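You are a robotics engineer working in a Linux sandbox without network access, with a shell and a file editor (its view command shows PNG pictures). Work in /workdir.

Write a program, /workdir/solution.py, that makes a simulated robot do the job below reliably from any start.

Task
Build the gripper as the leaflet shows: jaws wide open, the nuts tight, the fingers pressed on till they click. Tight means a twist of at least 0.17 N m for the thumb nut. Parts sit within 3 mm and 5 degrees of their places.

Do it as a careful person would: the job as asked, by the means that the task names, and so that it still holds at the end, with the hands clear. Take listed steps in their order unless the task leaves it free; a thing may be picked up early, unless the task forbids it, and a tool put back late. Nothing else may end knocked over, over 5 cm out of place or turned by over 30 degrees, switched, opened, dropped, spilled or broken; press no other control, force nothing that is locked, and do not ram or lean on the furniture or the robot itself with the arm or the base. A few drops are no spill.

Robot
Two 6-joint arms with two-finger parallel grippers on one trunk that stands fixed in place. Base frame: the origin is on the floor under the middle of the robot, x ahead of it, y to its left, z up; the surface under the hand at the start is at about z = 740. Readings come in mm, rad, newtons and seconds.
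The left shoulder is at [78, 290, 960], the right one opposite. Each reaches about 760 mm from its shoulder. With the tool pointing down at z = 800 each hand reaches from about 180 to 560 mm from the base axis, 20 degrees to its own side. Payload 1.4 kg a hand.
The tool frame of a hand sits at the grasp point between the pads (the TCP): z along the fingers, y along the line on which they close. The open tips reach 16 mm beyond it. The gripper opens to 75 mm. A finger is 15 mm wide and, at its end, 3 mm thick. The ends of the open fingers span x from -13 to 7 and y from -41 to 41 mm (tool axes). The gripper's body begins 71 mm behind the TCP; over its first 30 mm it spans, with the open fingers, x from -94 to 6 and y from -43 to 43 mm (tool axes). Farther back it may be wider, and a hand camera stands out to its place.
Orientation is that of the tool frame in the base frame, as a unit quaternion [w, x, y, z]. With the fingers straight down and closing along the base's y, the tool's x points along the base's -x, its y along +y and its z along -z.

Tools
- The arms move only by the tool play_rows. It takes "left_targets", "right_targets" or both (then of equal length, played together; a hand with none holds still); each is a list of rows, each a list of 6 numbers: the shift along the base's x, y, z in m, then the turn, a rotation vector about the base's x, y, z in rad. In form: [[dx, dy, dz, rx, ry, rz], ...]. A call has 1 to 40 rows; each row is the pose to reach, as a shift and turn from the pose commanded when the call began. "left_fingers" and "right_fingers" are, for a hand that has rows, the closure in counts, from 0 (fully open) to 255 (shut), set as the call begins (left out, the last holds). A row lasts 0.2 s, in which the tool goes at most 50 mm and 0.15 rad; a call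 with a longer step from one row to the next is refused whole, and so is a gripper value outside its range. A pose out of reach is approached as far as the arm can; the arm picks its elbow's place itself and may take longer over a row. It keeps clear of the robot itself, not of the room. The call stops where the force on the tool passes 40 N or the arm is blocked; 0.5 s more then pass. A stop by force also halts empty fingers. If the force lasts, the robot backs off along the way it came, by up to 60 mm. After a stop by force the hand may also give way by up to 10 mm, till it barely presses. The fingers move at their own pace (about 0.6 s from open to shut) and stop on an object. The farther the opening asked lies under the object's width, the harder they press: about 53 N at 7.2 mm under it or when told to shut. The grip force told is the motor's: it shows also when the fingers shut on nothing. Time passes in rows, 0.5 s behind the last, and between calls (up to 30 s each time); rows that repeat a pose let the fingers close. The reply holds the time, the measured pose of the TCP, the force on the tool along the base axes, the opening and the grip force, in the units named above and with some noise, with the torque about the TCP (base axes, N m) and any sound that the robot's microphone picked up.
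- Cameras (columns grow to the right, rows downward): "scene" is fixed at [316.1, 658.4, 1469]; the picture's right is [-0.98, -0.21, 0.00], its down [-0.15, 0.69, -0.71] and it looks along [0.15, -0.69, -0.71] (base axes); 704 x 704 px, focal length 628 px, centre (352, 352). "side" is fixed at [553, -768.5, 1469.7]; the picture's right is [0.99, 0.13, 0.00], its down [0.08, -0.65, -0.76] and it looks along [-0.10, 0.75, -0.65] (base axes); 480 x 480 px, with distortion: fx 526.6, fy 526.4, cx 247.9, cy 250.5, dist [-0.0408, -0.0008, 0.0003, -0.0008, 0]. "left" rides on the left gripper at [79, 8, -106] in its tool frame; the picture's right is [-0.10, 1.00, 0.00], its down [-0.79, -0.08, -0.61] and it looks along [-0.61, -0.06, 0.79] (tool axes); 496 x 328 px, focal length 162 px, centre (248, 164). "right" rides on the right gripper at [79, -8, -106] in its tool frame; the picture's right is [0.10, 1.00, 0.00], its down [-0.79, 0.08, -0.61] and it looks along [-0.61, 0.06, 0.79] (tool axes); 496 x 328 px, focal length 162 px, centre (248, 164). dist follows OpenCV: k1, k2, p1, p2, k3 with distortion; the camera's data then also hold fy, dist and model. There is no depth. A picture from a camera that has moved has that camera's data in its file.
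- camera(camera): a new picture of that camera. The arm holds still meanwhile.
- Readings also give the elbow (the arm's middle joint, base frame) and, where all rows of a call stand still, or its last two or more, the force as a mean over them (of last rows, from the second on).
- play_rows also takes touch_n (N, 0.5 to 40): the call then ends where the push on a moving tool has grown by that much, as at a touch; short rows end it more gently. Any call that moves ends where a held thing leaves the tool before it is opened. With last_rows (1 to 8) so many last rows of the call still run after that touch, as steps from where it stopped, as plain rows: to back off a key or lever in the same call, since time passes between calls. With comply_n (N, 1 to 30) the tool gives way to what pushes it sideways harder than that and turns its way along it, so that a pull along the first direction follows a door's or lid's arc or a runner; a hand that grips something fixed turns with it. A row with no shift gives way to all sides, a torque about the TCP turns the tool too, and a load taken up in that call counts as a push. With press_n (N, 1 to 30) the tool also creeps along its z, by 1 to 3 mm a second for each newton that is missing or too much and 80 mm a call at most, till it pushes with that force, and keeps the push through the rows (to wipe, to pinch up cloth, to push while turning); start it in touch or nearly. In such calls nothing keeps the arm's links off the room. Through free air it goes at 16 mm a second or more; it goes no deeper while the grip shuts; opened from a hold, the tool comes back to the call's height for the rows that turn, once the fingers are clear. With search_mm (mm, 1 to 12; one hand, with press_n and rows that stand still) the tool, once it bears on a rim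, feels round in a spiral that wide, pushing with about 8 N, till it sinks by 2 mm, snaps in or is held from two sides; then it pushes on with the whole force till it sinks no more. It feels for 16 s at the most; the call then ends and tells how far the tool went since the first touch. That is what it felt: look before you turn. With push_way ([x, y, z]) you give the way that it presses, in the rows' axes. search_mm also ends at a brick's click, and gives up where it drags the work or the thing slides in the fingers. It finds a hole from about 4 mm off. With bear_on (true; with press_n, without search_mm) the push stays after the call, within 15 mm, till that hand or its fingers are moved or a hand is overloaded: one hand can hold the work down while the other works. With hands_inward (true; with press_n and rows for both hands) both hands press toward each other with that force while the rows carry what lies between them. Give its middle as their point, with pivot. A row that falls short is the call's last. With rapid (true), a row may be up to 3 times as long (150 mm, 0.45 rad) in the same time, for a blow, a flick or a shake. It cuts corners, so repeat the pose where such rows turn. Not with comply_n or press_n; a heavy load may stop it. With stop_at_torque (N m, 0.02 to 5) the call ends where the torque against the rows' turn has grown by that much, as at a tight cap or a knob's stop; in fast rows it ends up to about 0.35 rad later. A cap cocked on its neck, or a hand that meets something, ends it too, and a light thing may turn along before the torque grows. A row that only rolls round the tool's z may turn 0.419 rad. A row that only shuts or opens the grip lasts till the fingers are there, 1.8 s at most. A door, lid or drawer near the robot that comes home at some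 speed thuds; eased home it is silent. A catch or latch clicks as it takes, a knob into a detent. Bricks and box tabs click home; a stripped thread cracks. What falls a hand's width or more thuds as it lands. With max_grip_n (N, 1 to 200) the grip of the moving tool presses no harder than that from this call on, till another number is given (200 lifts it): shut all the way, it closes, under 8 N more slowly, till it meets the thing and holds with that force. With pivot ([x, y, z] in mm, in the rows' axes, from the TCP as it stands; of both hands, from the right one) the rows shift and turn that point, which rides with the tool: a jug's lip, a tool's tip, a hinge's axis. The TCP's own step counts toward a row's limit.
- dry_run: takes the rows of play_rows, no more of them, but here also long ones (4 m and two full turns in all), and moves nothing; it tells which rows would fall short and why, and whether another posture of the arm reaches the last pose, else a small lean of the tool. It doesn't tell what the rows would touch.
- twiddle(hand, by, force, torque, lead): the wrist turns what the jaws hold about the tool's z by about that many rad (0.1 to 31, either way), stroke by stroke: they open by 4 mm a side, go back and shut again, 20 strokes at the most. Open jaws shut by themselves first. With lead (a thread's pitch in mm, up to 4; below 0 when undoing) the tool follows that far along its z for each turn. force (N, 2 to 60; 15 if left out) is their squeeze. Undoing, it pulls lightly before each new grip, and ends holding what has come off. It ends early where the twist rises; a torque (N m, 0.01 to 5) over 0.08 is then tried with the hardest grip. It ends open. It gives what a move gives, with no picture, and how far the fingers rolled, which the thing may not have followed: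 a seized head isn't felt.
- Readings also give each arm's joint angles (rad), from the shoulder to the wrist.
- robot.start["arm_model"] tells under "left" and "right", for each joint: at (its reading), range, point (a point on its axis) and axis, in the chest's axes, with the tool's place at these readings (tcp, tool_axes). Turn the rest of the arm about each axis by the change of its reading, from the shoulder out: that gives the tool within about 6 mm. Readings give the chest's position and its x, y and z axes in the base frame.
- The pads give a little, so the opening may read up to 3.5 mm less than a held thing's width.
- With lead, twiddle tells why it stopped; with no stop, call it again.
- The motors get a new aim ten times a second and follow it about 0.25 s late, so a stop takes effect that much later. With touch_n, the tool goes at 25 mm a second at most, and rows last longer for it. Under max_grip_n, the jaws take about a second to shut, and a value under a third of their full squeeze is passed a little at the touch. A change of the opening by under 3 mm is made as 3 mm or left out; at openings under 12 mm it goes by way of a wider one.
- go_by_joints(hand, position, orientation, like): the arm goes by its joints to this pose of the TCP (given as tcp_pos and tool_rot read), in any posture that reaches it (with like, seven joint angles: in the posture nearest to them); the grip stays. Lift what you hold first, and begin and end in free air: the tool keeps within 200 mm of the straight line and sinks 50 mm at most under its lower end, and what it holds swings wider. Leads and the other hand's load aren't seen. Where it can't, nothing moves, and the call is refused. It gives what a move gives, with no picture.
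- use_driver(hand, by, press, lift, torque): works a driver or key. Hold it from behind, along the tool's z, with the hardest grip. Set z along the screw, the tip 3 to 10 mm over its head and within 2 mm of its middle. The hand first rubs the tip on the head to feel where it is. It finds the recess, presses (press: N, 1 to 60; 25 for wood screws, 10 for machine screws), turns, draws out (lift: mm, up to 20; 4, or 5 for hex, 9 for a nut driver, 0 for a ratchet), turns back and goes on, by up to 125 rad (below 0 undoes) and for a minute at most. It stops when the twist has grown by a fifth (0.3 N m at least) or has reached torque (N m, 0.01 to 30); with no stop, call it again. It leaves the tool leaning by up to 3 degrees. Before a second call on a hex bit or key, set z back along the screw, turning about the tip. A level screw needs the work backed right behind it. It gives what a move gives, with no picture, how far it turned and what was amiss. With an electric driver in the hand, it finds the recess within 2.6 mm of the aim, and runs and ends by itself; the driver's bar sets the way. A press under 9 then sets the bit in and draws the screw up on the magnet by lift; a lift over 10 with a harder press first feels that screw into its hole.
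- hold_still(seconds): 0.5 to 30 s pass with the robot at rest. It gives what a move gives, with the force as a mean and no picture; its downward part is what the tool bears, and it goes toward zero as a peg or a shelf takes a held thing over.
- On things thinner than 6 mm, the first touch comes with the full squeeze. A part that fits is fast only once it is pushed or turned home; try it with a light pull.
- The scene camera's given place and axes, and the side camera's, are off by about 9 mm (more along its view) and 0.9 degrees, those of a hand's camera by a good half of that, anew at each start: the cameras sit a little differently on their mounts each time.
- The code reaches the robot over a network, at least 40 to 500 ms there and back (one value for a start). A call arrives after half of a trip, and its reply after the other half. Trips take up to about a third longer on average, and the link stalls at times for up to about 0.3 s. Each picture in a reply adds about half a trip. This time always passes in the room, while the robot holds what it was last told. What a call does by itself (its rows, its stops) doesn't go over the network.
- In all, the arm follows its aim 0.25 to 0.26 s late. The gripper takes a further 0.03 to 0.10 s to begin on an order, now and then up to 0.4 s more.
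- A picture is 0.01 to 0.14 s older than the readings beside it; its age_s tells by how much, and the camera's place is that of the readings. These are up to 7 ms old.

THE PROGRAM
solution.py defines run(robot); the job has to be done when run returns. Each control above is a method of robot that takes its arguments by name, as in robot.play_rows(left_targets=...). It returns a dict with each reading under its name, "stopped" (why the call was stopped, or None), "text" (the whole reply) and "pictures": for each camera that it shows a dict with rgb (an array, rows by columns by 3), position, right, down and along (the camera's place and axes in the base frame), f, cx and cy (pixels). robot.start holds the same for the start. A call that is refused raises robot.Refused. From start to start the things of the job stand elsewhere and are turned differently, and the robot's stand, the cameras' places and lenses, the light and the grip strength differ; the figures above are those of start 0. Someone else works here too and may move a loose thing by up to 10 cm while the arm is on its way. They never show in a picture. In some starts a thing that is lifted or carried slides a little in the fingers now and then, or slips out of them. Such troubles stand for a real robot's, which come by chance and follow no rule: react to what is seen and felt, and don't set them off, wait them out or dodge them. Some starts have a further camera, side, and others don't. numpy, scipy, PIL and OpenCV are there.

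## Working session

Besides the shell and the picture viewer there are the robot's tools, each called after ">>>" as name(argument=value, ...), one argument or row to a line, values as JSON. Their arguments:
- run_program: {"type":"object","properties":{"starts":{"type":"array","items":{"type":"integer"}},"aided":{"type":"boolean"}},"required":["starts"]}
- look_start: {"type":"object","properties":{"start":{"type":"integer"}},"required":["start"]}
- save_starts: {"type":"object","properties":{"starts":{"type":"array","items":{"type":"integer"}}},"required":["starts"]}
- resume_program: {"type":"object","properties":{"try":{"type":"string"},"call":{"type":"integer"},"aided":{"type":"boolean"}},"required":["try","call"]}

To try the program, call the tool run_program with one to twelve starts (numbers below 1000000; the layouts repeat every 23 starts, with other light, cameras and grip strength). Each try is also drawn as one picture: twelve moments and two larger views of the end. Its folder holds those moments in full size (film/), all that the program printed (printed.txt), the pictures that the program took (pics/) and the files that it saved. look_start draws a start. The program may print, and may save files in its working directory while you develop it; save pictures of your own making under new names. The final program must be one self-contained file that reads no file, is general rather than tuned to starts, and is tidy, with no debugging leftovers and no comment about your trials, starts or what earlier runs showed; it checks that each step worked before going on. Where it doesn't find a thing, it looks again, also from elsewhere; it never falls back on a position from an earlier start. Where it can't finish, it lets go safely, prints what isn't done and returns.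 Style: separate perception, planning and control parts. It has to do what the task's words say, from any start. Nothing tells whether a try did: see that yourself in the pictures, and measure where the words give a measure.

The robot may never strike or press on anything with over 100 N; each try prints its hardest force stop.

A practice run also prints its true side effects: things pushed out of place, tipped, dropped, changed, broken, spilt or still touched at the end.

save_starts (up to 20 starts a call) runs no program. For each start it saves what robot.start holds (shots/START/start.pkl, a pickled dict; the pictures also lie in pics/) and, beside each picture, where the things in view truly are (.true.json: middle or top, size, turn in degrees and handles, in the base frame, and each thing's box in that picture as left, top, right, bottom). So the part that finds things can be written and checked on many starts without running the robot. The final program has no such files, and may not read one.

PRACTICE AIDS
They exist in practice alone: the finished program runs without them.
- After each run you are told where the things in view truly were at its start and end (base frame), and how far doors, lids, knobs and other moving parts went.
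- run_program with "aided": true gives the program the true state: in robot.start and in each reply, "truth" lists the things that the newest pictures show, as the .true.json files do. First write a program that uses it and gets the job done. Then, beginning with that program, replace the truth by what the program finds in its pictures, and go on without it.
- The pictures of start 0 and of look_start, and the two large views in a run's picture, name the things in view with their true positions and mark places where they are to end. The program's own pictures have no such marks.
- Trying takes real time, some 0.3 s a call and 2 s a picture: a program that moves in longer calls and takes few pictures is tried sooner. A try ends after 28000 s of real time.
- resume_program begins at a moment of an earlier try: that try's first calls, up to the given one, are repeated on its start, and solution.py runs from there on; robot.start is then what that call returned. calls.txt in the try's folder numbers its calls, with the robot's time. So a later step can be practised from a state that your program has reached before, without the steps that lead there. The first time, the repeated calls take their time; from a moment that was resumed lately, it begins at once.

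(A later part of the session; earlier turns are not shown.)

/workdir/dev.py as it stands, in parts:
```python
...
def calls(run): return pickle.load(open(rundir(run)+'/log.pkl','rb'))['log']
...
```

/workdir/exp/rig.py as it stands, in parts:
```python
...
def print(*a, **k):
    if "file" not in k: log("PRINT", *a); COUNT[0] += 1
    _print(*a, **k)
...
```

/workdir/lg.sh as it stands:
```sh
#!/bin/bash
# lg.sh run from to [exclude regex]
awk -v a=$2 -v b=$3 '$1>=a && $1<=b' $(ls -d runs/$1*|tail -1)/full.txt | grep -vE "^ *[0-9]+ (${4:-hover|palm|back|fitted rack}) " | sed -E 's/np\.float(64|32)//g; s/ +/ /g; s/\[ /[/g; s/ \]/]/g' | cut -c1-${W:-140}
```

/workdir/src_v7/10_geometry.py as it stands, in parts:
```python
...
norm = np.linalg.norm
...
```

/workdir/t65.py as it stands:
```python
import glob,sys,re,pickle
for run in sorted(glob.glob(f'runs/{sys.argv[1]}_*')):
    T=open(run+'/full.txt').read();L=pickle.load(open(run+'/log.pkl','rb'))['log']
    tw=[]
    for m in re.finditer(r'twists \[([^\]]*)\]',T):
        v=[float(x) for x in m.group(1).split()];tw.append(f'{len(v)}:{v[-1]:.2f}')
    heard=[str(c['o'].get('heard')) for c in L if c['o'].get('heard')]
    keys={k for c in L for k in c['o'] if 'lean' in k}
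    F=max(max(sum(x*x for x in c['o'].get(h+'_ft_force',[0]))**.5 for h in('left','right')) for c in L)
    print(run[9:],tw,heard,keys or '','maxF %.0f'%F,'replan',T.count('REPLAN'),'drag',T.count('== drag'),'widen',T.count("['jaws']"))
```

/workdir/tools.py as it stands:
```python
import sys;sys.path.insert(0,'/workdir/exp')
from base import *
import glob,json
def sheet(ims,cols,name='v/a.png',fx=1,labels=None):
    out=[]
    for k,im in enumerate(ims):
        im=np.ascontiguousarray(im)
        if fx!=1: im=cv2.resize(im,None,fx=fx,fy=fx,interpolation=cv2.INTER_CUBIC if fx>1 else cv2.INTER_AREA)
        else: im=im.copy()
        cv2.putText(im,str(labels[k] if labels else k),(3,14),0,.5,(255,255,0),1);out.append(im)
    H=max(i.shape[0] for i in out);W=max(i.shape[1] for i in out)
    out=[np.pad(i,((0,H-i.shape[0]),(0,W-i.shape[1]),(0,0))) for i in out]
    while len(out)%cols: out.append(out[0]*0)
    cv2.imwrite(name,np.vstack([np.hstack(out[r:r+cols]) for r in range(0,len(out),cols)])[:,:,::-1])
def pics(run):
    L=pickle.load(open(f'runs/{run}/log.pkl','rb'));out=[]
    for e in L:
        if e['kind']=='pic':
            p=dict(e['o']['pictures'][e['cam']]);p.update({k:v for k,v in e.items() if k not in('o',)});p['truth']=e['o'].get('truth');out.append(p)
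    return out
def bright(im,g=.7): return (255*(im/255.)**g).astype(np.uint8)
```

>>> run_program(
  starts=[95,99,102,103,106,107,108,109,110,112,114,115],
)

```text
start 95: the program ran to its end; ended at 2087 s after 761 calls; force stops 0; side effects: none; picture: runs/025_start95/film.png
truly, at the start (base frame, mm): gripper palm middle [346.0, 68.0, 760.0], turned 115.0 degrees; pinion middle [686.0, -38.0, 746.0], turned 114.0 degrees; toothed rack middle [620.0, 256.0, 757.0], turned 32.0 degrees; finger pad middle [468.0, 259.0, 753.0], turned 78.0 degrees; keeper strip middle [506.0, -174.0, 752.0], turned -102.0 degrees; toothed rack middle [386.0, 435.0, 757.0], turned -172.0 degrees; finger pad middle [579.0, 27.0, 753.0], turned -158.0 degrees; keeper strip middle [566.0, -187.0, 752.0], turned -102.0 degrees; guide wheel middle [364.0, -98.0, 746.0], turned -42.0 degrees; guide wheel middle [483.0, -6.0, 746.0], turned 60.0 degrees; guide wheel middle [672.0, -197.0, 746.0], turned -150.0 degrees; guide wheel middle [537.0, -56.0, 746.0], turned -101.0 degrees; gripper finger middle [539.0, 130.0, 750.0], turned 27.0 degrees; gripper finger middle [681.0, 36.0, 750.0], turned -164.0 degrees; thumb nut middle [628.0, -380.0, 747.0], turned 79.0 degrees; thumb nut middle [255.0, -152.0, 747.0], turned 79.0 degrees
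truly, at the end (base frame, mm): gripper palm middle [351.0, -2.0, 760.0], turned 165.0 degrees; pinion middle [351.0, -1.0, 758.0], turned 105.0 degrees; toothed rack middle [336.0, -23.0, 770.0], turned -14.0 degrees; finger pad middle [298.0, 12.0, 824.0], turned -14.0 degrees; keeper strip middle [340.0, -47.0, 768.0], turned 165.0 degrees; toothed rack middle [366.0, 20.0, 770.0], turned 166.0 degrees; finger pad middle [405.0, -15.0, 824.0], turned 165.0 degrees; keeper strip middle [363.0, 43.0, 768.0], turned 165.0 degrees; guide wheel middle [337.0, 50.0, 758.0], turned 117.0 degrees; guide wheel middle [389.0, 37.0, 758.0], turned -91.0 degrees; guide wheel middle [365.0, -53.0, 758.0], turned -38.0 degrees; gripper finger middle [408.0, -3.0, 803.0], turned 165.0 degrees; gripper finger middle [295.0, 0.0, 803.0], turned -14.0 degrees; thumb nut middle [366.0, -53.0, 778.0], turned -157.0 degrees; thumb nut middle [313.0, -40.0, 778.0], turned 130.0 degrees; thumb nut middle [389.0, 37.0, 778.0], turned -116.0 degrees
Trouble with the pinion: the hand did not get where it was sent
Trouble with the pinion: the hand did not get where it was sent
The gripper is built.

start 99: the program ran to its end; ended at 1630 s after 667 calls; force stops 0; side effects: none; picture: runs/025_start99/film.png
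truly, at the start (base frame, mm): gripper palm middle [507.0, -119.0, 760.0], turned -89.0 degrees; pinion middle [597.0, -456.0, 746.0], turned 20.0 degrees; toothed rack middle [512.0, 141.0, 757.0], turned 100.0 degrees; finger pad middle [566.0, 55.0, 753.0], turned -15.0 degrees; keeper strip middle [516.0, -318.0, 752.0], turned -85.0 degrees; toothed rack middle [300.0, 176.0, 757.0], turned 162.0 degrees; finger pad middle [462.0, 196.0, 753.0], turned -74.0 degrees; keeper strip middle [578.0, -313.0, 752.0], turned -85.0 degrees; guide wheel middle [619.0, -79.0, 746.0], turned -78.0 degrees; guide wheel middle [540.0, -455.0, 746.0], turned -174.0 degrees; guide wheel middle [433.0, -424.0, 746.0], turned 59.0 degrees; guide wheel middle [443.0, -506.0, 746.0], turned -98.0 degrees; gripper finger middle [645.0, 258.0, 750.0], turned 132.0 degrees; gripper finger middle [624.0, -192.0, 750.0], turned -83.0 degrees; thumb nut middle [360.0, -48.0, 747.0], turned 25.0 degrees; thumb nut middle [350.0, -224.0, 747.0], turned -94.0 degrees
truly, at the end (base frame, mm): gripper palm middle [331.0, 58.0, 760.0], turned 34.0 degrees; pinion middle [331.0, 58.0, 758.0], turned 93.0 degrees; toothed rack middle [337.0, 33.0, 770.0], turned 34.0 degrees; finger pad middle [378.0, 90.0, 824.0], turned -146.0 degrees; keeper strip middle [357.0, 20.0, 768.0], turned 34.0 degrees; toothed rack middle [326.0, 84.0, 770.0], turned -146.0 degrees; finger pad middle [285.0, 28.0, 824.0], turned -146.0 degrees; keeper strip middle [305.0, 97.0, 768.0], turned -146.0 degrees; guide wheel middle [327.0, 112.0, 758.0], turned -31.0 degrees; guide wheel middle [380.0, 35.0, 758.0], turned -108.0 degrees; guide wheel middle [335.0, 5.0, 758.0], turned 123.0 degrees; guide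 wheel middle [283.0, 82.0, 758.0], turned -3.0 degrees; gripper finger middle [371.0, 99.0, 803.0], turned -146.0 degrees; gripper finger middle [292.0, 18.0, 803.0], turned 34.0 degrees; thumb nut middle [327.0, 112.0, 778.0], turned 115.0 degrees; thumb nut middle [283.0, 82.0, 778.0], turned 25.0 degrees
Trouble with the nut: the nut has slid in the jaws
The gripper is built.

start 102: the program ran to its end; ended at 1940 s after 761 calls; force stops 0; side effects: none; picture: runs/025_start102/film.png
truly, at the start (base frame, mm): gripper palm middle [523.0, 113.0, 760.0], turned -93.0 degrees; pinion middle [326.0, 154.0, 746.0], turned -134.0 degrees; toothed rack middle [663.0, 133.0, 757.0], turned 167.0 degrees; finger pad middle [496.0, 439.0, 753.0], turned -47.0 degrees; keeper strip middle [474.0, -137.0, 752.0], turned -67.0 degrees; toothed rack middle [361.0, 325.0, 757.0], turned -166.0 degrees; finger pad middle [585.0, 363.0, 753.0], turned 19.0 degrees; keeper strip middle [531.0, -112.0, 752.0], turned -67.0 degrees; guide wheel middle [422.0, 190.0, 746.0], turned 123.0 degrees; guide wheel middle [480.0, -293.0, 746.0], turned -116.0 degrees; guide wheel middle [444.0, -243.0, 746.0], turned 41.0 degrees; guide wheel middle [436.0, -344.0, 746.0], turned -16.0 degrees; gripper finger middle [635.0, -41.0, 750.0], turned -110.0 degrees; gripper finger middle [505.0, 305.0, 750.0], turned 125.0 degrees; thumb nut middle [372.0, -221.0, 747.0], turned -112.0 degrees; thumb nut middle [307.0, 19.0, 747.0], turned 57.0 degrees
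truly, at the end (base frame, mm): gripper palm middle [336.0, 1.0, 760.0], turned -90.0 degrees; pinion middle [336.0, 2.0, 758.0], turned -179.0 degrees; toothed rack middle [311.0, 11.0, 770.0], turned -90.0 degrees; finger pad middle [335.0, 56.0, 824.0], turned -90.0 degrees; keeper strip middle [289.0, 1.0, 768.0], turned -90.0 degrees; toothed rack middle [360.0, -7.0, 770.0], turned 90.0 degrees; finger pad middle [336.0, -53.0, 824.0], turned -90.0 degrees; keeper strip middle [382.0, 1.0, 768.0], turned -90.0 degrees; guide wheel middle [289.0, 28.0, 758.0], turned 83.0 degrees; guide wheel middle [382.0, -25.0, 758.0], turned -38.0 degrees; guide wheel middle [382.0, 29.0, 758.0], turned 97.0 degrees; gripper finger middle [323.0, 57.0, 803.0], turned -90.0 degrees; gripper finger middle [348.0, -53.0, 803.0], turned 90.0 degrees; thumb nut middle [382.0, -25.0, 778.0], turned -9.0 degrees; thumb nut middle [289.0, 28.0, 778.0], turned 128.0 degrees; thumb nut middle [290.0, -26.0, 778.0], turned -124.0 degrees
The gripper is built.

start 103: the program ran to its end; ended at 1690 s after 681 calls; force stops 0; side effects: none; picture: runs/025_start103/film.png
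truly, at the start (base frame, mm): gripper palm middle [386.0, 45.0, 760.0], turned 58.0 degrees; pinion middle [571.0, -346.0, 746.0], turned -159.0 degrees; toothed rack middle [543.0, 167.0, 757.0], turned 98.0 degrees; finger pad middle [521.0, -17.0, 753.0], turned -51.0 degrees; keeper strip middle [544.0, -151.0, 752.0], turned -109.0 degrees; toothed rack middle [400.0, 357.0, 757.0], turned -91.0 degrees; finger pad middle [586.0, 320.0, 753.0], turned 152.0 degrees; keeper strip middle [603.0, -171.0, 752.0], turned -109.0 degrees; guide wheel middle [444.0, -282.0, 746.0], turned 89.0 degrees; guide wheel middle [479.0, -192.0, 746.0], turned -64.0 degrees; guide wheel middle [341.0, -236.0, 746.0], turned -119.0 degrees; guide wheel middle [341.0, -106.0, 746.0], turned -92.0 degrees; gripper finger middle [644.0, 123.0, 750.0], turned -22.0 degrees; gripper finger middle [429.0, 234.0, 750.0], turned 5.0 degrees; thumb nut middle [430.0, -128.0, 747.0], turned -28.0 degrees; thumb nut middle [656.0, -27.0, 747.0], turned -24.0 degrees
truly, at the end (base frame, mm): gripper palm middle [346.0, 1.0, 760.0], turned 1.0 degrees; pinion middle [346.0, 1.0, 758.0], turned 119.0 degrees; toothed rack middle [337.0, -23.0, 770.0], turned 0.0 degrees; finger pad middle [402.0, 1.0, 824.0], turned 0.0 degrees; keeper strip middle [347.0, -46.0, 768.0], turned -179.0 degrees; toothed rack middle [356.0, 25.0, 770.0], turned -179.0 degrees; finger pad middle [291.0, 1.0, 824.0], turned 0.0 degrees; keeper strip middle [346.0, 47.0, 768.0], turned -179.0 degrees; guide wheel middle [374.0, -45.0, 758.0], turned 90.0 degrees; guide wheel middle [373.0, 48.0, 758.0], turned -80.0 degrees; guide wheel middle [320.0, -46.0, 758.0], turned -103.0 degrees; guide wheel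 middle [319.0, 47.0, 758.0], turned -92.0 degrees; gripper finger middle [291.0, -11.0, 803.0], turned 0.0 degrees; gripper finger middle [402.0, 13.0, 803.0], turned -179.0 degrees; thumb nut middle [319.0, 47.0, 778.0], turned 74.0 degrees; thumb nut middle [373.0, 48.0, 778.0], turned 15.0 degrees
The gripper is built.

start 106: the program ran to its end; ended at 1762 s after 723 calls; force stops 0; side effects: none; picture: runs/025_start106/film.png
truly, at the start (base frame, mm): gripper palm middle [506.0, 95.0, 760.0], turned -96.0 degrees; pinion middle [561.0, -87.0, 746.0], turned -129.0 degrees; toothed rack middle [689.0, 71.0, 757.0], turned -87.0 degrees; finger pad middle [495.0, 369.0, 753.0], turned 146.0 degrees; keeper strip middle [601.0, -193.0, 752.0], turned -87.0 degrees; toothed rack middle [341.0, 168.0, 757.0], turned 108.0 degrees; finger pad middle [402.0, 243.0, 753.0], turned 100.0 degrees; keeper strip middle [663.0, -190.0, 752.0], turned -87.0 degrees; guide wheel middle [519.0, -253.0, 746.0], turned -17.0 degrees; guide wheel middle [357.0, -125.0, 746.0], turned -167.0 degrees; guide wheel middle [474.0, -74.0, 746.0], turned 80.0 degrees; guide wheel middle [492.0, -204.0, 746.0], turned -51.0 degrees; gripper finger middle [508.0, 265.0, 750.0], turned 174.0 degrees; gripper finger middle [392.0, 372.0, 750.0], turned -160.0 degrees; thumb nut middle [563.0, -31.0, 747.0], turned -42.0 degrees; thumb nut middle [326.0, 43.0, 747.0], turned -7.0 degrees
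truly, at the end (base frame, mm): gripper palm middle [351.0, 0.0, 760.0], turned -179.0 degrees; pinion middle [351.0, 0.0, 758.0], turned -29.0 degrees; toothed rack middle [343.0, -25.0, 770.0], turned 1.0 degrees; finger pad middle [407.0, 0.0, 824.0], turned -179.0 degrees; keeper strip middle [351.0, -47.0, 768.0], turned 0.0 degrees; toothed rack middle [361.0, 24.0, 770.0], turned -180.0 degrees; finger pad middle [297.0, -1.0, 824.0], turned 1.0 degrees; keeper strip middle [351.0, 46.0, 768.0], turned -180.0 degrees; guide wheel middle [324.0, 46.0, 758.0], turned -4.0 degrees; guide wheel middle [325.0, -47.0, 758.0], turned -170.0 degrees; guide wheel middle [378.0, 47.0, 758.0], turned -51.0 degrees; gripper finger middle [407.0, 12.0, 803.0], turned -179.0 degrees; gripper finger middle [297.0, -13.0, 803.0], turned 1.0 degrees; thumb nut middle [378.0, 46.0, 778.0], turned 38.0 degrees; thumb nut middle [324.0, 46.0, 778.0], turned 63.0 degrees; thumb nut middle [325.0, -47.0, 778.0], turned -21.0 degrees
Trouble with the keeper: the jaws did not shut on the keeper as they should
The gripper is built.

start 107: the program ran to its end; ended at 1978 s after 792 calls; force stops 0; side effects: none; picture: runs/025_start107/film.png
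truly, at the start (base frame, mm): gripper palm middle [518.0, -98.0, 760.0], turned -92.0 degrees; pinion middle [411.0, 27.0, 746.0], turned -39.0 degrees; toothed rack middle [511.0, 206.0, 757.0], turned -97.0 degrees; finger pad middle [578.0, 81.0, 753.0], turned 104.0 degrees; keeper strip middle [544.0, -368.0, 752.0], turned -71.0 degrees; toothed rack middle [285.0, -58.0, 757.0], turned 89.0 degrees; finger pad middle [634.0, 6.0, 753.0], turned 55.0 degrees; keeper strip middle [602.0, -348.0, 752.0], turned -71.0 degrees; guide wheel middle [643.0, -480.0, 746.0], turned 2.0 degrees; guide wheel middle [473.0, -252.0, 746.0], turned -86.0 degrees; guide wheel middle [386.0, -445.0, 746.0], turned -43.0 degrees; guide wheel middle [497.0, -491.0, 746.0], turned -110.0 degrees; gripper finger middle [654.0, -185.0, 750.0], turned 165.0 degrees; gripper finger middle [346.0, 280.0, 750.0], turned 125.0 degrees; thumb nut middle [361.0, -339.0, 747.0], turned -33.0 degrees; thumb nut middle [420.0, -506.0, 747.0], turned -172.0 degrees
truly, at the end (base frame, mm): gripper palm middle [343.0, 95.0, 760.0], turned -121.0 degrees; pinion middle [343.0, 95.0, 758.0], turned -73.0 degrees; toothed rack middle [320.0, 105.0, 770.0], turned -121.0 degrees; finger pad middle [364.0, 133.0, 824.0], turned 60.0 degrees; keeper strip middle [303.0, 119.0, 768.0], turned 60.0 degrees; toothed rack middle [366.0, 86.0, 769.0], turned 60.0 degrees; finger pad middle [334.0, 83.0, 776.0], turned -123.0 degrees; keeper strip middle [382.0, 71.0, 768.0], turned -121.0 degrees; guide wheel middle [397.0, 94.0, 758.0], turned 60.0 degrees; guide wheel middle [369.0, 48.0, 758.0], turned -42.0 degrees; guide wheel middle [289.0, 95.0, 758.0], turned 23.0 degrees; guide wheel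 middle [316.0, 142.0, 758.0], turned -20.0 degrees; gripper finger middle [354.0, 139.0, 803.0], turned -121.0 degrees; gripper finger middle [333.0, 52.0, 803.0], turned 60.0 degrees; thumb nut middle [289.0, 95.0, 778.0], turned 115.0 degrees; thumb nut middle [396.0, 95.0, 778.0], turned -100.0 degrees
Trouble with the rack: the rack slipped out
Trouble with the nut: the nut slipped out
Trouble with the finger: a pose was out of reach
Trouble with the pad: the pad slipped out
Trouble with the pad: a pose was out of reach
The gripper is built.

start 108: the program ran to its end; ended at 1880 s after 743 calls; force stops 0; side effects: none; picture: runs/025_start108/film.png
truly, at the start (base frame, mm): gripper palm middle [515.0, 211.0, 760.0], turned 98.0 degrees; pinion middle [612.0, -245.0, 746.0], turned -108.0 degrees; toothed rack middle [453.0, -7.0, 757.0], turned -119.0 degrees; finger pad middle [559.0, 359.0, 753.0], turned 58.0 degrees; keeper strip middle [569.0, -128.0, 752.0], turned -100.0 degrees; toothed rack middle [367.0, 159.0, 757.0], turned -136.0 degrees; finger pad middle [472.0, 382.0, 753.0], turned 172.0 degrees; keeper strip middle [630.0, -139.0, 752.0], turned -100.0 degrees; guide wheel middle [620.0, 64.0, 746.0], turned 17.0 degrees; guide wheel middle [669.0, 112.0, 746.0], turned -73.0 degrees; guide wheel middle [296.0, -50.0, 746.0], turned -109.0 degrees; guide wheel middle [379.0, -193.0, 746.0], turned -131.0 degrees; gripper finger middle [546.0, 478.0, 750.0], turned 125.0 degrees; gripper finger middle [356.0, 279.0, 750.0], turned 86.0 degrees; thumb nut middle [270.0, -167.0, 747.0], turned 58.0 degrees; thumb nut middle [505.0, -95.0, 747.0], turned 28.0 degrees
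truly, at the end (base frame, mm): gripper palm middle [349.0, -7.0, 760.0], turned 73.0 degrees; pinion middle [349.0, -7.0, 758.0], turned 75.0 degrees; toothed rack middle [328.0, 9.0, 770.0], turned -107.0 degrees; finger pad middle [334.0, -58.0, 824.0], turned 74.0 degrees; keeper strip middle [305.0, 6.0, 768.0], turned -106.0 degrees; toothed rack middle [371.0, -21.0, 770.0], turned 73.0 degrees; finger pad middle [365.0, 47.0, 824.0], turned 73.0 degrees; keeper strip middle [393.0, -20.0, 768.0], turned -107.0 degrees; guide wheel middle [312.0, 32.0, 758.0], turned -40.0 degrees; guide wheel middle [402.0, 6.0, 758.0], turned -147.0 degrees; guide wheel middle [386.0, -46.0, 758.0], turned -96.0 degrees; guide wheel middle [297.0, -19.0, 758.0], turned -98.0 degrees; gripper finger middle [346.0, -62.0, 803.0], turned 74.0 degrees; gripper finger middle [353.0, 50.0, 803.0], turned -107.0 degrees; thumb nut middle [386.0, -46.0, 778.0], turned 129.0 degrees; thumb nut middle [401.0, 6.0, 778.0], turned 35.0 degrees
Trouble with the palm: the palm slipped out
Trouble with the pinion: the jaws did not shut on the pinion as they should
Trouble with the keeper: the keeper has slid in the jaws
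The gripper is built.

start 109: the program ran to its end; ended at 1732 s after 711 calls; force stops 0; side effects: none; picture: runs/025_start109/film.png
truly, at the start (base frame, mm): gripper palm middle [482.0, 132.0, 760.0], turned -97.0 degrees; pinion middle [363.0, 232.0, 746.0], turned 59.0 degrees; toothed rack middle [344.0, 329.0, 757.0], turned 91.0 degrees; finger pad middle [437.0, 367.0, 753.0], turned 127.0 degrees; keeper strip middle [519.0, -116.0, 752.0], turned -87.0 degrees; toothed rack middle [608.0, 385.0, 757.0], turned -155.0 degrees; finger pad middle [421.0, 308.0, 753.0], turned 177.0 degrees; keeper strip middle [581.0, -112.0, 752.0], turned -87.0 degrees; guide wheel middle [659.0, 184.0, 746.0], turned -35.0 degrees; guide wheel middle [315.0, 84.0, 746.0], turned -138.0 degrees; guide wheel middle [525.0, -291.0, 746.0], turned 58.0 degrees; guide wheel middle [591.0, 2.0, 746.0], turned -13.0 degrees; gripper finger middle [610.0, 83.0, 750.0], turned 80.0 degrees; gripper finger middle [548.0, 281.0, 750.0], turned -135.0 degrees; thumb nut middle [462.0, 316.0, 747.0], turned 108.0 degrees; thumb nut middle [425.0, -69.0, 747.0], turned 8.0 degrees
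truly, at the end (base frame, mm): gripper palm middle [365.0, -6.0, 760.0], turned -153.0 degrees; pinion middle [364.0, -6.0, 758.0], turned 87.0 degrees; toothed rack middle [362.0, 20.0, 770.0], turned -153.0 degrees; finger pad middle [316.0, -32.0, 824.0], turned 27.0 degrees; keeper strip middle [385.0, -48.0, 768.0], turned -153.0 degrees; toothed rack middle [368.0, -32.0, 770.0], turned 27.0 degrees; finger pad middle [414.0, 19.0, 824.0], turned -153.0 degrees; keeper strip middle [343.0, 35.0, 768.0], turned 27.0 degrees; guide wheel middle [410.0, -35.0, 758.0], turned -26.0 degrees; guide wheel middle [362.0, -60.0, 758.0], turned -156.0 degrees; guide wheel middle [319.0, 23.0, 758.0], turned 109.0 degrees; guide wheel middle [367.0, 48.0, 758.0], turned -2.0 degrees; gripper finger middle [322.0, -43.0, 803.0], turned 27.0 degrees; gripper finger middle [408.0, 30.0, 803.0], turned -153.0 degrees; thumb nut middle [319.0, 22.0, 778.0], turned 130.0 degrees; thumb nut middle [410.0, -35.0, 778.0], turned 150.0 degrees
The gripper is built.

start 110: the program ran to its end; ended at 1826 s after 720 calls; force stops 1, the hardest at 40 N; side effects: none; picture: runs/025_start110/film.png
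truly, at the start (base frame, mm): gripper palm middle [508.0, 15.0, 760.0], turned -91.0 degrees; pinion middle [312.0, -398.0, 746.0], turned 53.0 degrees; toothed rack middle [322.0, -50.0, 757.0], turned 55.0 degrees; finger pad middle [473.0, 150.0, 753.0], turned 14.0 degrees; keeper strip middle [465.0, -189.0, 752.0], turned -86.0 degrees; toothed rack middle [629.0, -77.0, 757.0], turned 125.0 degrees; finger pad middle [361.0, 175.0, 753.0], turned 134.0 degrees; keeper strip middle [527.0, -185.0, 752.0], turned -86.0 degrees; guide wheel middle [631.0, -235.0, 746.0], turned -151.0 degrees; guide wheel middle [640.0, -319.0, 746.0], turned 17.0 degrees; guide wheel middle [665.0, -417.0, 746.0], turned -52.0 degrees; guide wheel middle [279.0, -305.0, 746.0], turned -62.0 degrees; gripper finger middle [478.0, 402.0, 750.0], turned -12.0 degrees; gripper finger middle [611.0, 192.0, 750.0], turned 84.0 degrees; thumb nut middle [399.0, -12.0, 747.0], turned -115.0 degrees; thumb nut middle [537.0, 164.0, 747.0], turned 138.0 degrees
truly, at the end (base frame, mm): gripper palm middle [339.0, 67.0, 760.0], turned -164.0 degrees; pinion middle [339.0, 68.0, 758.0], turned 105.0 degrees; toothed rack middle [337.0, 41.0, 770.0], turned 17.0 degrees; finger pad middle [392.0, 84.0, 824.0], turned 17.0 degrees; keeper strip middle [352.0, 24.0, 768.0], turned -164.0 degrees; toothed rack middle [341.0, 94.0, 770.0], turned -163.0 degrees; finger pad middle [286.0, 52.0, 824.0], turned 17.0 degrees; keeper strip middle [326.0, 111.0, 768.0], turned -163.0 degrees; guide wheel middle [351.0, 120.0, 758.0], turned -108.0 degrees; guide wheel middle [378.0, 30.0, 758.0], turned 96.0 degrees; guide wheel middle [300.0, 105.0, 758.0], turned -6.0 degrees; guide wheel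 middle [326.0, 15.0, 758.0], turned -63.0 degrees; gripper finger middle [290.0, 40.0, 803.0], turned 17.0 degrees; gripper finger middle [388.0, 95.0, 803.0], turned -163.0 degrees; thumb nut middle [352.0, 120.0, 778.0], turned -91.0 degrees; thumb nut middle [300.0, 104.0, 778.0], turned 103.0 degrees
Trouble with the wheel: stopped in row 14 (right hand): the force on the tool passed its limit at 40 N (the readings are from after the stop); the commanded pose is now the measured one
Trouble with the wheel: a pose was out of reach
The gripper is built.

start 112: the program ran to its end; ended at 1910 s after 745 calls; force stops 0; side effects: none; picture: runs/025_start112/film.png
truly, at the start (base frame, mm): gripper palm middle [474.0, -47.0, 760.0], turned 107.0 degrees; pinion middle [320.0, -392.0, 746.0], turned 161.0 degrees; toothed rack middle [546.0, 124.0, 757.0], turned -154.0 degrees; finger pad middle [342.0, -101.0, 753.0], turned -176.0 degrees; keeper strip middle [452.0, -299.0, 752.0], turned -94.0 degrees; toothed rack middle [395.0, 112.0, 757.0], turned 13.0 degrees; finger pad middle [581.0, 188.0, 753.0], turned -171.0 degrees; keeper strip middle [514.0, -304.0, 752.0], turned -94.0 degrees; guide wheel middle [652.0, 14.0, 746.0], turned 127.0 degrees; guide wheel middle [359.0, -168.0, 746.0], turned 42.0 degrees; guide wheel middle [363.0, -295.0, 746.0], turned -48.0 degrees; guide wheel middle [634.0, -452.0, 746.0], turned 22.0 degrees; gripper finger middle [362.0, 246.0, 750.0], turned -118.0 degrees; gripper finger middle [539.0, 293.0, 750.0], turned -43.0 degrees; thumb nut middle [563.0, -188.0, 747.0], turned -156.0 degrees; thumb nut middle [674.0, -120.0, 747.0], turned 99.0 degrees
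truly, at the end (base frame, mm): gripper palm middle [350.0, -8.0, 760.0], turned 178.0 degrees; pinion middle [350.0, -9.0, 758.0], turned 180.0 degrees; toothed rack middle [360.0, 16.0, 770.0], turned 178.0 degrees; finger pad middle [295.0, -7.0, 824.0], turned 177.0 degrees; keeper strip middle [349.0, -55.0, 768.0], turned 178.0 degrees; toothed rack middle [340.0, -33.0, 770.0], turned -2.0 degrees; finger pad middle [405.0, -10.0, 824.0], turned 177.0 degrees; keeper strip middle [351.0, 37.0, 768.0], turned 178.0 degrees; guide wheel middle [378.0, 37.0, 758.0], turned 111.0 degrees; guide wheel middle [324.0, 39.0, 758.0], turned 36.0 degrees; guide wheel middle [322.0, -54.0, 758.0], turned -24.0 degrees; guide wheel middle [376.0, -56.0, 758.0], turned 66.0 degrees; gripper finger middle [406.0, 2.0, 803.0], turned 178.0 degrees; gripper finger middle [295.0, -19.0, 803.0], turned -3.0 degrees; thumb nut middle [322.0, -54.0, 778.0], turned -160.0 degrees; thumb nut middle [378.0, 37.0, 778.0], turned 168.0 degrees
Trouble while letting go: Trouble('a pose was out of reach')
The gripper is built.

start 114: the program ran to its end; ended at 2024 s after 794 calls; force stops 0; side effects: none; picture: runs/025_start114/film.png
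truly, at the start (base frame, mm): gripper palm middle [323.0, -111.0, 760.0], turned -71.0 degrees; pinion middle [621.0, -110.0, 746.0], turned -24.0 degrees; toothed rack middle [645.0, 247.0, 757.0], turned 85.0 degrees; finger pad middle [424.0, 221.0, 753.0], turned 88.0 degrees; keeper strip middle [499.0, -211.0, 752.0], turned -113.0 degrees; toothed rack middle [511.0, -99.0, 757.0], turned 21.0 degrees; finger pad middle [515.0, 26.0, 753.0], turned 10.0 degrees; keeper strip middle [555.0, -235.0, 752.0], turned -113.0 degrees; guide wheel middle [464.0, 146.0, 746.0], turned 123.0 degrees; guide wheel middle [629.0, -190.0, 746.0], turned -117.0 degrees; guide wheel middle [665.0, -335.0, 746.0], turned 103.0 degrees; guide wheel middle [467.0, -386.0, 746.0], turned -160.0 degrees; gripper finger middle [568.0, 328.0, 750.0], turned 76.0 degrees; gripper finger middle [598.0, -4.0, 750.0], turned -138.0 degrees; thumb nut middle [559.0, 139.0, 747.0], turned -159.0 degrees; thumb nut middle [537.0, -332.0, 747.0], turned 177.0 degrees
truly, at the end (base frame, mm): gripper palm middle [359.0, -1.0, 760.0], turned -2.0 degrees; pinion middle [359.0, -1.0, 758.0], turned -31.0 degrees; toothed rack middle [369.0, 23.0, 770.0], turned 179.0 degrees; finger pad middle [305.0, 1.0, 824.0], turned -2.0 degrees; keeper strip middle [358.0, -48.0, 768.0], turned 178.0 degrees; toothed rack middle [350.0, -25.0, 770.0], turned -2.0 degrees; finger pad middle [415.0, -2.0, 824.0], turned -2.0 degrees; keeper strip middle [361.0, 45.0, 768.0], turned 178.0 degrees; guide wheel middle [385.0, -49.0, 758.0], turned -102.0 degrees; guide wheel middle [388.0, 45.0, 758.0], turned 136.0 degrees; guide wheel middle [331.0, -47.0, 758.0], turned -115.0 degrees; gripper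 finger middle [305.0, -11.0, 803.0], turned -2.0 degrees; gripper finger middle [415.0, 10.0, 803.0], turned 178.0 degrees; thumb nut middle [388.0, 45.0, 778.0], turned 97.0 degrees; thumb nut middle [334.0, 46.0, 778.0], turned -11.0 degrees; thumb nut middle [331.0, -47.0, 778.0], turned 159.0 degrees
Trouble with the rack: the jaws did not shut on the rack as they should
Trouble with the rack: the rack slipped out
Trouble with the nut: the nut has slid in the jaws
Trouble with the nut: the nut slipped out
Trouble with the finger: the jaws did not shut on the finger as they should
Trouble with the finger: the spot is not free
The gripper is built.

start 115: the program ran to its end; ended at 1986 s after 764 calls; force stops 0; side effects: none; picture: runs/025_start115/film.png
truly, at the start (base frame, mm): gripper palm middle [571.0, 61.0, 760.0], turned -100.0 degrees; pinion middle [695.0, 80.0, 746.0], turned -32.0 degrees; toothed rack middle [572.0, 192.0, 757.0], turned -7.0 degrees; finger pad middle [493.0, 344.0, 753.0], turned -174.0 degrees; keeper strip middle [519.0, -195.0, 752.0], turned -92.0 degrees; toothed rack middle [553.0, 259.0, 757.0], turned 165.0 degrees; finger pad middle [459.0, 96.0, 753.0], turned -89.0 degrees; keeper strip middle [581.0, -197.0, 752.0], turned -92.0 degrees; guide wheel middle [365.0, 49.0, 746.0], turned 28.0 degrees; guide wheel middle [583.0, -338.0, 746.0], turned 160.0 degrees; guide wheel middle [608.0, -66.0, 746.0], turned -124.0 degrees; guide wheel middle [459.0, -168.0, 746.0], turned -89.0 degrees; gripper finger middle [374.0, 286.0, 750.0], turned 80.0 degrees; gripper finger middle [537.0, -90.0, 750.0], turned -82.0 degrees; thumb nut middle [464.0, -107.0, 747.0], turned -32.0 degrees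; thumb nut middle [666.0, -122.0, 747.0], turned 166.0 degrees
truly, at the end (base frame, mm): gripper palm middle [326.0, -44.0, 760.0], turned 164.0 degrees; pinion middle [326.0, -44.0, 758.0], turned -74.0 degrees; toothed rack middle [310.0, -65.0, 770.0], turned -16.0 degrees; finger pad middle [273.0, -29.0, 824.0], turned -16.0 degrees; keeper strip middle [313.0, -89.0, 768.0], turned 165.0 degrees; toothed rack middle [340.0, -23.0, 770.0], turned 164.0 degrees; finger pad middle [378.0, -59.0, 824.0], turned -16.0 degrees; keeper strip middle [338.0, 0.0, 768.0], turned -16.0 degrees; guide wheel middle [312.0, 8.0, 758.0], turned 21.0 degrees; guide wheel middle [339.0, -97.0, 758.0], turned 156.0 degrees; guide wheel middle [364.0, -7.0, 758.0], turned -126.0 degrees; guide wheel middle [287.0, -82.0, 758.0], turned -83.0 degrees; gripper finger middle [269.0, -41.0, 803.0], turned -16.0 degrees; gripper finger middle [381.0, -47.0, 803.0], turned 164.0 degrees; thumb nut middle [287.0, -82.0, 778.0], turned 52.0 degrees; thumb nut middle [339.0, -96.0, 778.0], turned -111.0 degrees
Trouble with the palm: the palm slipped out
Trouble with the nut: the nut slipped out
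Trouble with the finger: the finger has slid in the jaws
The gripper is built.
```

```bash
cd /workdir; python3 t65.py 025; T=$(grep -m1 "== pad" runs/025_start107/full.txt | awk '{print $1}'); W=120 ./lg.sh 025_start107 $((T+45)) 9999 "hover|palm|back|--|press|load" | cut -c1-120
```

```text
start102 ['3:0.35', '2:0.32', '2:0.29', '3:0.33'] ['snap', 'snap']  maxF 24 replan 1 drag 0 widen 7
start103 ['4:0.35', '3:0.29', '3:0.32', '3:0.34'] ['snap', 'snap']  maxF 23 replan 1 drag 0 widen 0
start106 ['4:0.34', '4:0.39', '2:0.30', '4:0.40'] ['snap', 'snap']  maxF 32 replan 3 drag 3 widen 1
start107 ['3:0.34', '2:0.29', '3:0.33', '3:0.32'] ['snap', 'snap', 'thud']  maxF 33 replan 1 drag 0 widen 3
start108 ['3:0.30', '3:0.36', '3:0.33', '3:0.34'] ['snap', 'snap']  maxF 26 replan 0 drag 1 widen 0
start109 ['4:0.38', '3:0.29', '3:0.34', '2:0.34'] ['snap', 'snap']  maxF 32 replan 4 drag 0 widen 0
start110 ['3:0.34', '3:0.39', '3:0.30', '2:0.32'] ['snap', 'snap']  maxF 35 replan 2 drag 0 widen 0
start112 ['3:0.30', '3:0.34', '3:0.30', '2:0.30'] ['snap', 'snap']  maxF 31 replan 2 drag 0 widen 3
start114 ['4:0.29', '4:0.34', '3:0.36', '3:0.36'] ['snap', 'snap']  maxF 32 replan 2 drag 1 widen 0
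start115 ['3:0.33', '3:0.39', '5:0.39', '3:0.35'] ['snap', 'snap']  maxF 28 replan 1 drag 0 widen 0
start95 ['5:0.39', '3:0.33', '3:0.35', '3:0.42'] ['snap', 'snap']  maxF 34 replan 3 drag 2 widen 0
start99 ['3:0.28', '3:0.35', '3:0.34', '3:0.34'] ['snap', 'snap']  maxF 32 replan 1 drag 0 widen 0
1786 pic 122 part
1786 part pad 0.99 102 0.0 [1.6 0.4 -1.3 -0. -0.3 -0.5]
1790 landed [0.74 0.83 0.93] [-1.3 0.7 -0.] [0.1 0.4 7.4]
1792 closed 18.1 20
1797 slid? 0.85 45 [-0.9 -0. 2.2 0. 0.3 0.]
1797 pic 123 both
1797 rack 0.64 303 7.68
1797 rack 0.86 284 9.71
1797 fitted finger 0.93 148 0.92 0.99 [-0.2 -1.2 0. -0.1 0.4 -0.]
1801 peck [0.5 2.5 19.8 0.3 -0. -0.1] [0. -2. 6.] [0.41 -0.32 0.]
1801 pic 124 both
1801 rack 0.63 273 7.61
1801 rack 0.88 258 9.74
1801 fitted finger 0.98 123 0.76 1.0 [-0.2 -0.67 0.22 -0.45 0.34 -0.11]
1801 seen [0.4 2. 19.5 1. 0. -0.1]
1803 lowered 6 [0.1 -0.7 -1.9 -0. -0.2 -0.2] [0.9 -1.4 5.4]
1815 push out 10.35
1821 rack 0.67 286 7.21
1821 rack 0.83 295 6.51
1821 pic 125 verify
1821 fitted pad 0.88 111 1.0 0.96 [-0.11 0.12 -0.59 0.59 -0.04 -0.04]
1825 fitted finger 0.81 145 1.0 0.99 [-0.6 -0.06 0.47 0.72 -0.44 0.23]
1829 landed [1.2 0.1 0.1] [-1. 0.7 -0.1] [0. -1. 1.1]
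1830 closed 19.2 20
1832 push out 7.21
1839 rack 0.7 282 8.73
1839 rack 0.82 264 6.85
1839 pic 126 verify
1839 fitted finger 0.82 207 1.0 0.99 [-0.7 0.2 2. -0.2 -0.7 -0.1]
1844 fitted finger 0.96 99 0.59 0.99 [-0.09 -0.63 0.24 -0.24 0.29 -0.01]
1854 landed [0.28 -0.39 0.23] [-0.44 -0.2 -0.22] [-0.7 -0.5 1.2]
1856 closed 19.4 20
1857 push out 6.85
1865 rack 0.61 266 8.07
1865 rack 0.85 254 8.77
1865 pic 127 verify
1865 fitted finger 0.96 141 0.59 0.99 [-0.5 -1.5 2.9 -0.5 1.6 0.2]
1865 == pad left 5.32 tilt [40, 40] 20 [633.9 13.8 740.] [395. -175. 740.]
1878 pic 128 part
1878 part pad 0.89 129 0.0 [3. 1.7 -0.1 0.1 -0.1 1.6]
1882 landed [-3.8 2.4 -0.1] [3.5 -0.1 -3.] [-7.6 3.1 5.4]
1885 landed [2.4 -0.8 0.] [-1.9 0.6 1.6] [-2.1 0.9 4.6]
1889 landed [0.53 -0.06 0.11] [-0.49 0.23 0.41] [-2.1 1.2 5.8]
1890 closed 18.1 20
1896 pic 129 load
1899 put [-1.6 1. 0.9 0.3 0.1 0.1] [-2.1 3.8 5.6]
1903 == pad right 0.1 tilt [5, 5] 24 [393.4 -174. 740.] [317.4 52.8 810.2]
1916 pic 130 part
1916 part pad 1.0 99 0.0 [-3.3 -1.5 -1.7 0.2 -0.1 -0.2]
1919 landed [-1. -0.32 -0.17] [1.1 0.4 -0.1] [-0.9 -0.5 7.9]
1921 closed 22.1 24
1922 STOP 761 play_rows stopped in row 3 (right hand): the held thing left the tool; the commanded pose is now the measu
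1922 TROUBLE 
1922 PRINT Trouble with the pad: the pad slipped out
1930 found pad 0 [398.2 -172. 753.8] 0
1930 pic 131 look
1930 inventory {'wheel': 0, 'pinion': 0, 'rack': 0, 'keeper': 0, 'nut': 0, 'finger': 0, 'pad': 1} 0
1930 == pad right 0.09 tilt [5, 5] 24 [398.2 -172. 740.] [317.4 52.8 810.2]
1934 pic 132 part
1934 part pad 1.0 99 0.0 [-0.6 -0.1 -1.8 0.1 -0.1 0.3]
1937 landed [0.23 -0.15 0.29] [-0.25 -0.25 0.01] [-1.2 -1. 7.]
1939 closed 22.1 24
1944 pic 133 both
1944 rack 0.86 214 8.92
1944 rack 0.87 78 8.23
1944 fitted finger 0.95 162 1.0 0.99 [-1.2 -0.7 0.4 -0.5 -0.1 0.6]
1948 peck [-0.3 -1. 21.7 -0.2 -0.4 -0.] [0.3 1.3 5.] [-0.6 0.36 0.]
1948 pic 134 both
1948 rack 0.93 143 9.04
1948 rack 0.92 77 8.0
1948 fitted finger 0.97 120 0.83 1.0 [-1.3 -0.3 0.5 -1.1 -0.1 0.4]
1948 seen [-0.5 -0.3 22.2 -0.7 -0. 0.4]
1950 lowered 6 [-0.8 0.1 8.2 0.1 1.1 0.2] [-0.5 -0.8 5.1]
1967 push out -70.62
1968 TROUBLE 
1968 PRINT Trouble with the pad: a pose was out of reach
1971 call 790 play_rows {'heard': 'thud'}
1978 PRINT The gripper is built.
```

```bash
cd /workdir && W=120 ./lg.sh 025_start107 1950 1980 "hover|palm|back|--|load" | cut -c1-120; python3 - <<'EOF'
from dev import *
L=calls('025_start107')
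for c in L[776:]:
    o=c['o']
    if 'right_tcp_pos' in o: print(c['n'],c['name'][:4],len(c['kw'].get('right_targets',[])),o['time_s'],o['right_tcp_pos'],o['right_ft_force'],o['right_grip_width'],(o['stopped'] or '')[:60],o.get('heard',''),'REACH' if 'out of reach' in o['text'] else '')
c=[c for c in L if 'out of reach' in c['o']['text']]
for x in c: print(x['n'],[l for l in x['o']['text'].split('\n') if 'reach' in l])
EOF
for r in 107 110 112; do grep -B4 "out of reach" runs/025_start$r/full.txt | grep -v TROUBLE | sed -E 's/ +/ /g' | cut -c1-110 | head -4; done
```

```text
1950 lowered 6 [-0.8 0.1 8.2 0.1 1.1 0.2] [-0.5 -0.8 5.1]
1952 press 12 [-1.4 -0.3 -0.8 0.1 1.1 0.1] [0.1 0.6 14.4] 2.14 0
1953 press 16 [-1. -0.4 -0.6 0. 1.1 0.2] [-1.6 -1.8 12.5] 1.93 0
1955 press 20 [-0.7 -0.5 -0.8 0.1 1.1 0.1] [-0.5 -0.7 13.3] 1.9 0
1956 press 24 [-2.2 0.1 -1.2 -0. 1.2 0.4] [-0.2 -0.7 16.7] 2.19 0
1958 press 28 [-2. -0.1 -1.8 -0. 1.2 0.3] [-0.6 0.2 21.6] 2.55 0
1959 press 32 [-2.2 -0.2 -2.3 -0.1 1.2 0.4] [-2.6 -2.2 25.2] 2.77 0
1961 press 36 [-3.1 -1. -5. -0.5 1.6 0.4] [-2.7 -1.7 28.8] 0.76 0
1962 press 40 [-4.6 -3. -8.6 -0.5 1.6 0.3] [-1.5 -0.3 33.6] -1.84 0
1967 push out -70.62
1968 TROUBLE 
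1968 PRINT Trouble with the pad: a pose was out of reach
1971 call 790 play_rows {'heard': 'thud'}
1978 PRINT The gripper is built.
777 play 5 1950.4 [316.0, 43.6, 835.6] [-0.5, -0.8, 5.1] 23.2   
778 play 4 1951.8 [315.5, 43.3, 826.6] [-0.4, 1.2, 14.8] 23.2   
779 play 4 1953.3 [315.9, 43.2, 826.8] [-1.9, -2.0, 12.7] 23.2   
780 play 4 1954.8 [316.1, 43.1, 826.6] [0.0, -0.8, 15.2] 23.2   
781 play 4 1956.2 [314.7, 43.7, 826.2] [-0.4, -0.9, 17.5] 23.2   
782 play 4 1957.7 [316.6, 42.2, 825.6] [-0.6, -0.2, 21.0] 23.2   
783 play 4 1959.2 [316.4, 42.2, 825.1] [-2.0, -1.7, 25.0] 23.2   
784 play 4 1960.7 [315.6, 41.5, 822.4] [-3.2, -1.2, 27.8] 23.2   
785 play 4 1962.2 [314.1, 39.5, 818.8] [-2.3, -1.5, 33.0] 23.2   
786 play 12 1965.8 [335.9, 66.9, 882.0] [1.7, 1.9, -0.8] 23.2   
787 play 4 1967.4 [363.0, 101.4, 985.8] [0.1, 0.2, -0.9] 23.2   
788 play 40 1968.4 [366.5, 106.1, 1007.2] [-1.3, -1.3, -0.1] 23.2   REACH
789 play 4 1969.9 [361.0, 99.1, 993.2] [-0.3, -1.8, 0.2] 23.2   
790 play 3 1971.3 [360.2, 97.9, 995.0] [-0.2, -2.0, -0.7] 32.4  thud 
791 go_b 0 1972.2 [361.6, 99.0, 1004.0] [-0.7, -0.8, 0.6] 32.4   
792 play 23 1977.6 [162.5, -525.1, 956.7] [0.3, -2.1, 0.6] 74.8   
598 ["left hand out of reach, approached as far as the arm can: row 3 (row 3: the arm would meet the robot's body; short by 6.0 mm and 0.017 rad)"]
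788 ['right hand out of reach, approached as far as the arm can: row 1 (row 1: joint 4 at its end (1 is at the shoulder); short by 19.0 mm and 0.035 rad)']
1549 hover [-1. 1.3 -2.5 -0.1 0.7 0.2]
1549 pic 105 part
1549 part finger 0.89 203 0.84 [-4.1 -2.3 -1.5 0. -0.2 0.1]
1551 PRINT Trouble with the finger: a pose was out of reach
 341 palm right 0.95 648 [-0.3 1.5 1.2 0.5 0.2 -0.1]
 341 load 0.84 50 0.62 [ 2.7 0.2 0. 0. -0.8 -0. ]
 341 pic 41 both
 343 PRINT Trouble with the wheel: a pose was out of reach
1896 rack 0.8 257 8.41
1896 rack 0.64 244 10.24
1896 pic 122 verify
1896 fitted finger 0.95 71 0.13 0.98 [-0.14 0.55 0.65 -0.99 0.31 -0.04]
```

```bash
cd /workdir && python3 - <<'EOF'
from dev import *
L=calls('025_start107')
for c in L[781:787]:
    T=np.array(c['kw']['right_targets']);print(c['n'],T[-1]*(1000,1000,1000,57,57,57),c['o']['right_tcp_pos'],c['o']['right_joint angles'])
for n in (785,786): print([l for l in L[n-1]['o']['text'].split('\n') if not l.startswith(('left','right_t','right_f','right_g','right_e','right_j','chest'))])
print(np.array(L[785]['kw']['right_targets'])[:,2]*1000)
EOF
sed -n '785,787p' runs/025_start107/calls.txt | cut -c1-200
```

```text
782 [  2.157  -7.833 -10.357  -0.878   0.787  -1.726] [316.6, 42.2, 825.6] [0.944, 0.845, 0.0, 1.237, 1.014, 1.576, -0.152]
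783 [ -3.472  -3.915 -10.226  -0.842   0.818  -0.022] [316.4, 42.2, 825.1] [0.946, 0.846, 0.0, 1.237, 1.014, 1.576, -0.152]
784 [ -3.639  -4.141 -10.078  -0.843   0.818  -0.025] [315.6, 41.5, 822.4] [0.946, 0.855, 0.0, 1.234, 1.019, 1.576, -0.152]
785 [ -6.235  -7.674 -15.212  -0.991   0.926  -0.029] [314.1, 39.5, 818.8] [0.946, 0.848, 0.0, 1.26, 0.998, 1.576, -0.15]
786 [22.644 29.928 78.601  6.113 -6.258  0.557] [335.9, 66.9, 882.0] [0.948, 0.817, 0.0, 1.052, 1.114, 1.592, -0.152]
787 [23.873 29.47  74.189  5.93  -5.589  0.152] [363.0, 101.4, 985.8] [0.951, 0.892, 0.0, 0.513, 1.37, 1.614, -0.15]
['time_s: 1962.2', 'right_mean force: [-1.52, -0.28, 33.64]', "right joints allow a turn about the tool's z of: [2.269, -1.92]"]
['time_s: 1965.8', 'right_mean force: [0.76, 0.24, -1.02]', "right joints allow a turn about the tool's z of: [2.269, -1.92]"]
[-4.109  4.657 13.542 22.54  31.647 40.856 50.162 59.559 69.04  78.601 78.601 78.601]
785 1962.2 s play_rows
786 1965.8 s play_rows
787 1967.4 s play_rows
```

```bash
cd /workdir && cat > t67.py <<'EOF'
from dev import *
rows=[]
for run in sorted(glob.glob('/workdir/runs/02[2-9]_*')):
    L=calls(run);cmd={'left':None,'right':None};hist=[]
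    for c in L:
        o=c['o']
        if 'left_tcp_pos' not in o: continue
        for h in cmd:
            meas=np.array(o[h+'_tcp_pos'])
            if o['stopped']: prev=cmd[h];cmd[h]=meas
            elif c['name']=='go_by_joints' and c['kw']['hand']==h: cmd[h]=np.array(c['kw']['position'])
            elif h+'_targets' in c['kw'] and cmd[h] is not None: cmd[h]=cmd[h]+1000*np.array(c['kw'][h+'_targets'][-1][:3])
            if h+'_targets' in c['kw'] and cmd[h] is not None:
                hist.append((c['n'],h,norm(cmd[h]-meas),o.get(h+'_mean force',o[h+'_ft_force'])[2],(o['stopped'] or '')[15:60],meas[2]))
    for a,b in zip(hist,hist[1:]):
        if a[2]>55 and b[2]<a[2]+3 or a[2]>55 and b[3]<5: rows.append((round(a[2]),run[-12:],a[0],round(a[3]),'->',round(b[2]),round(b[3]),'dz',round(b[5]-a[5]),b[4]))
rows.sort()
print(len(rows))
for r in rows[::6]+rows[-22:]: print(*r)
EOF
python3 t67.py
```

```text
139
55 /022_start86 651 19 -> 11 5 dz 3 
56 025_start102 623 16 -> 13 5 dz 2 
58 /022_start76 624 28 -> 11 7 dz 4 
59 /022_start76 661 20 -> 54 17 dz -2 
59 025_start114 633 19 -> 12 6 dz 3 
61 023_start111 668 19 -> 12 5 dz 2 
62 023_start105 685 25 -> 11 7 dz 4 
64 /022_start76 623 29 -> 58 28 dz 4 
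66 025_start109 651 20 -> 13 5 dz 3 
68 /025_start95 693 27 -> 65 27 dz 0 
69 023_start113 729 24 -> 10 6 dz 1 
70 023_start104 798 31 -> 13 8 dz 6 
71 025_start103 670 21 -> 13 6 dz 3 
73 /024_start96 765 27 -> 69 27 dz -1 
74 025_start106 687 29 -> 75 30 dz 2 
76 023_start105 766 23 -> 74 23 dz 0 
79 /022_start76 665 27 -> 13 8 dz 4 
82 023_start101 68 -8 -> 16 -5 dz -11 
84 025_start114 783 21 -> 18 7 dz 5 
89 /025_start95 750 26 -> 17 7 dz 6 
93 025_start108 731 26 -> 0 32 dz 6 4 (left hand): the arm was blocked (hand on s
97 /022_start91 753 24 -> 20 8 dz 7 
102 /023_start97 773 28 -> 19 7 dz 7 
116 025_start109 677 32 -> 0 6 dz 12 3 (left hand): the arm was blocked; the comma
91 /022_start83 731 26 -> 83 23 dz 1 
91 025_start110 709 33 -> 16 8 dz 7 
93 /022_start86 674 27 -> 88 26 dz 0 
93 025_start108 731 26 -> 0 32 dz 6 4 (left hand): the arm was blocked (hand on s
94 025_start112 717 24 -> 17 7 dz 5 
95 025_start107 785 34 -> 80 -1 dz 63 
96 /023_start94 720 31 -> 19 7 dz 9 
96 025_start115 753 27 -> 17 7 dz 5 
97 /022_start89 700 26 -> 96 26 dz 1 
97 /022_start91 753 24 -> 20 8 dz 7 
98 025_start109 674 27 -> 96 27 dz 0 
98 025_start115 752 27 -> 96 27 dz 0 
99 /023_start92 718 27 -> 99 28 dz 0 
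99 /023_start92 719 28 -> 0 7 dz 5 3 (left hand): the arm was blocked; the comma
100 /022_start83 734 29 -> 0 30 dz 9 4 (left hand): the arm was blocked; the comma
102 /023_start97 773 28 -> 19 7 dz 7 
104 /022_start83 733 30 -> 100 29 dz 0 
105 /024_start96 787 29 -> 0 31 dz 8 4 (right hand): the arm was blocked; the comm
109 /022_start89 702 29 -> 0 30 dz 12 4 (left hand): the arm was blocked; the comma
110 /024_start96 786 29 -> 105 29 dz 3 
110 025_start107 787 -1 -> 63 0 dz 21 
116 025_start109 677 32 -> 0 6 dz 12 3 (left hand): the arm was blocked; the comma
```

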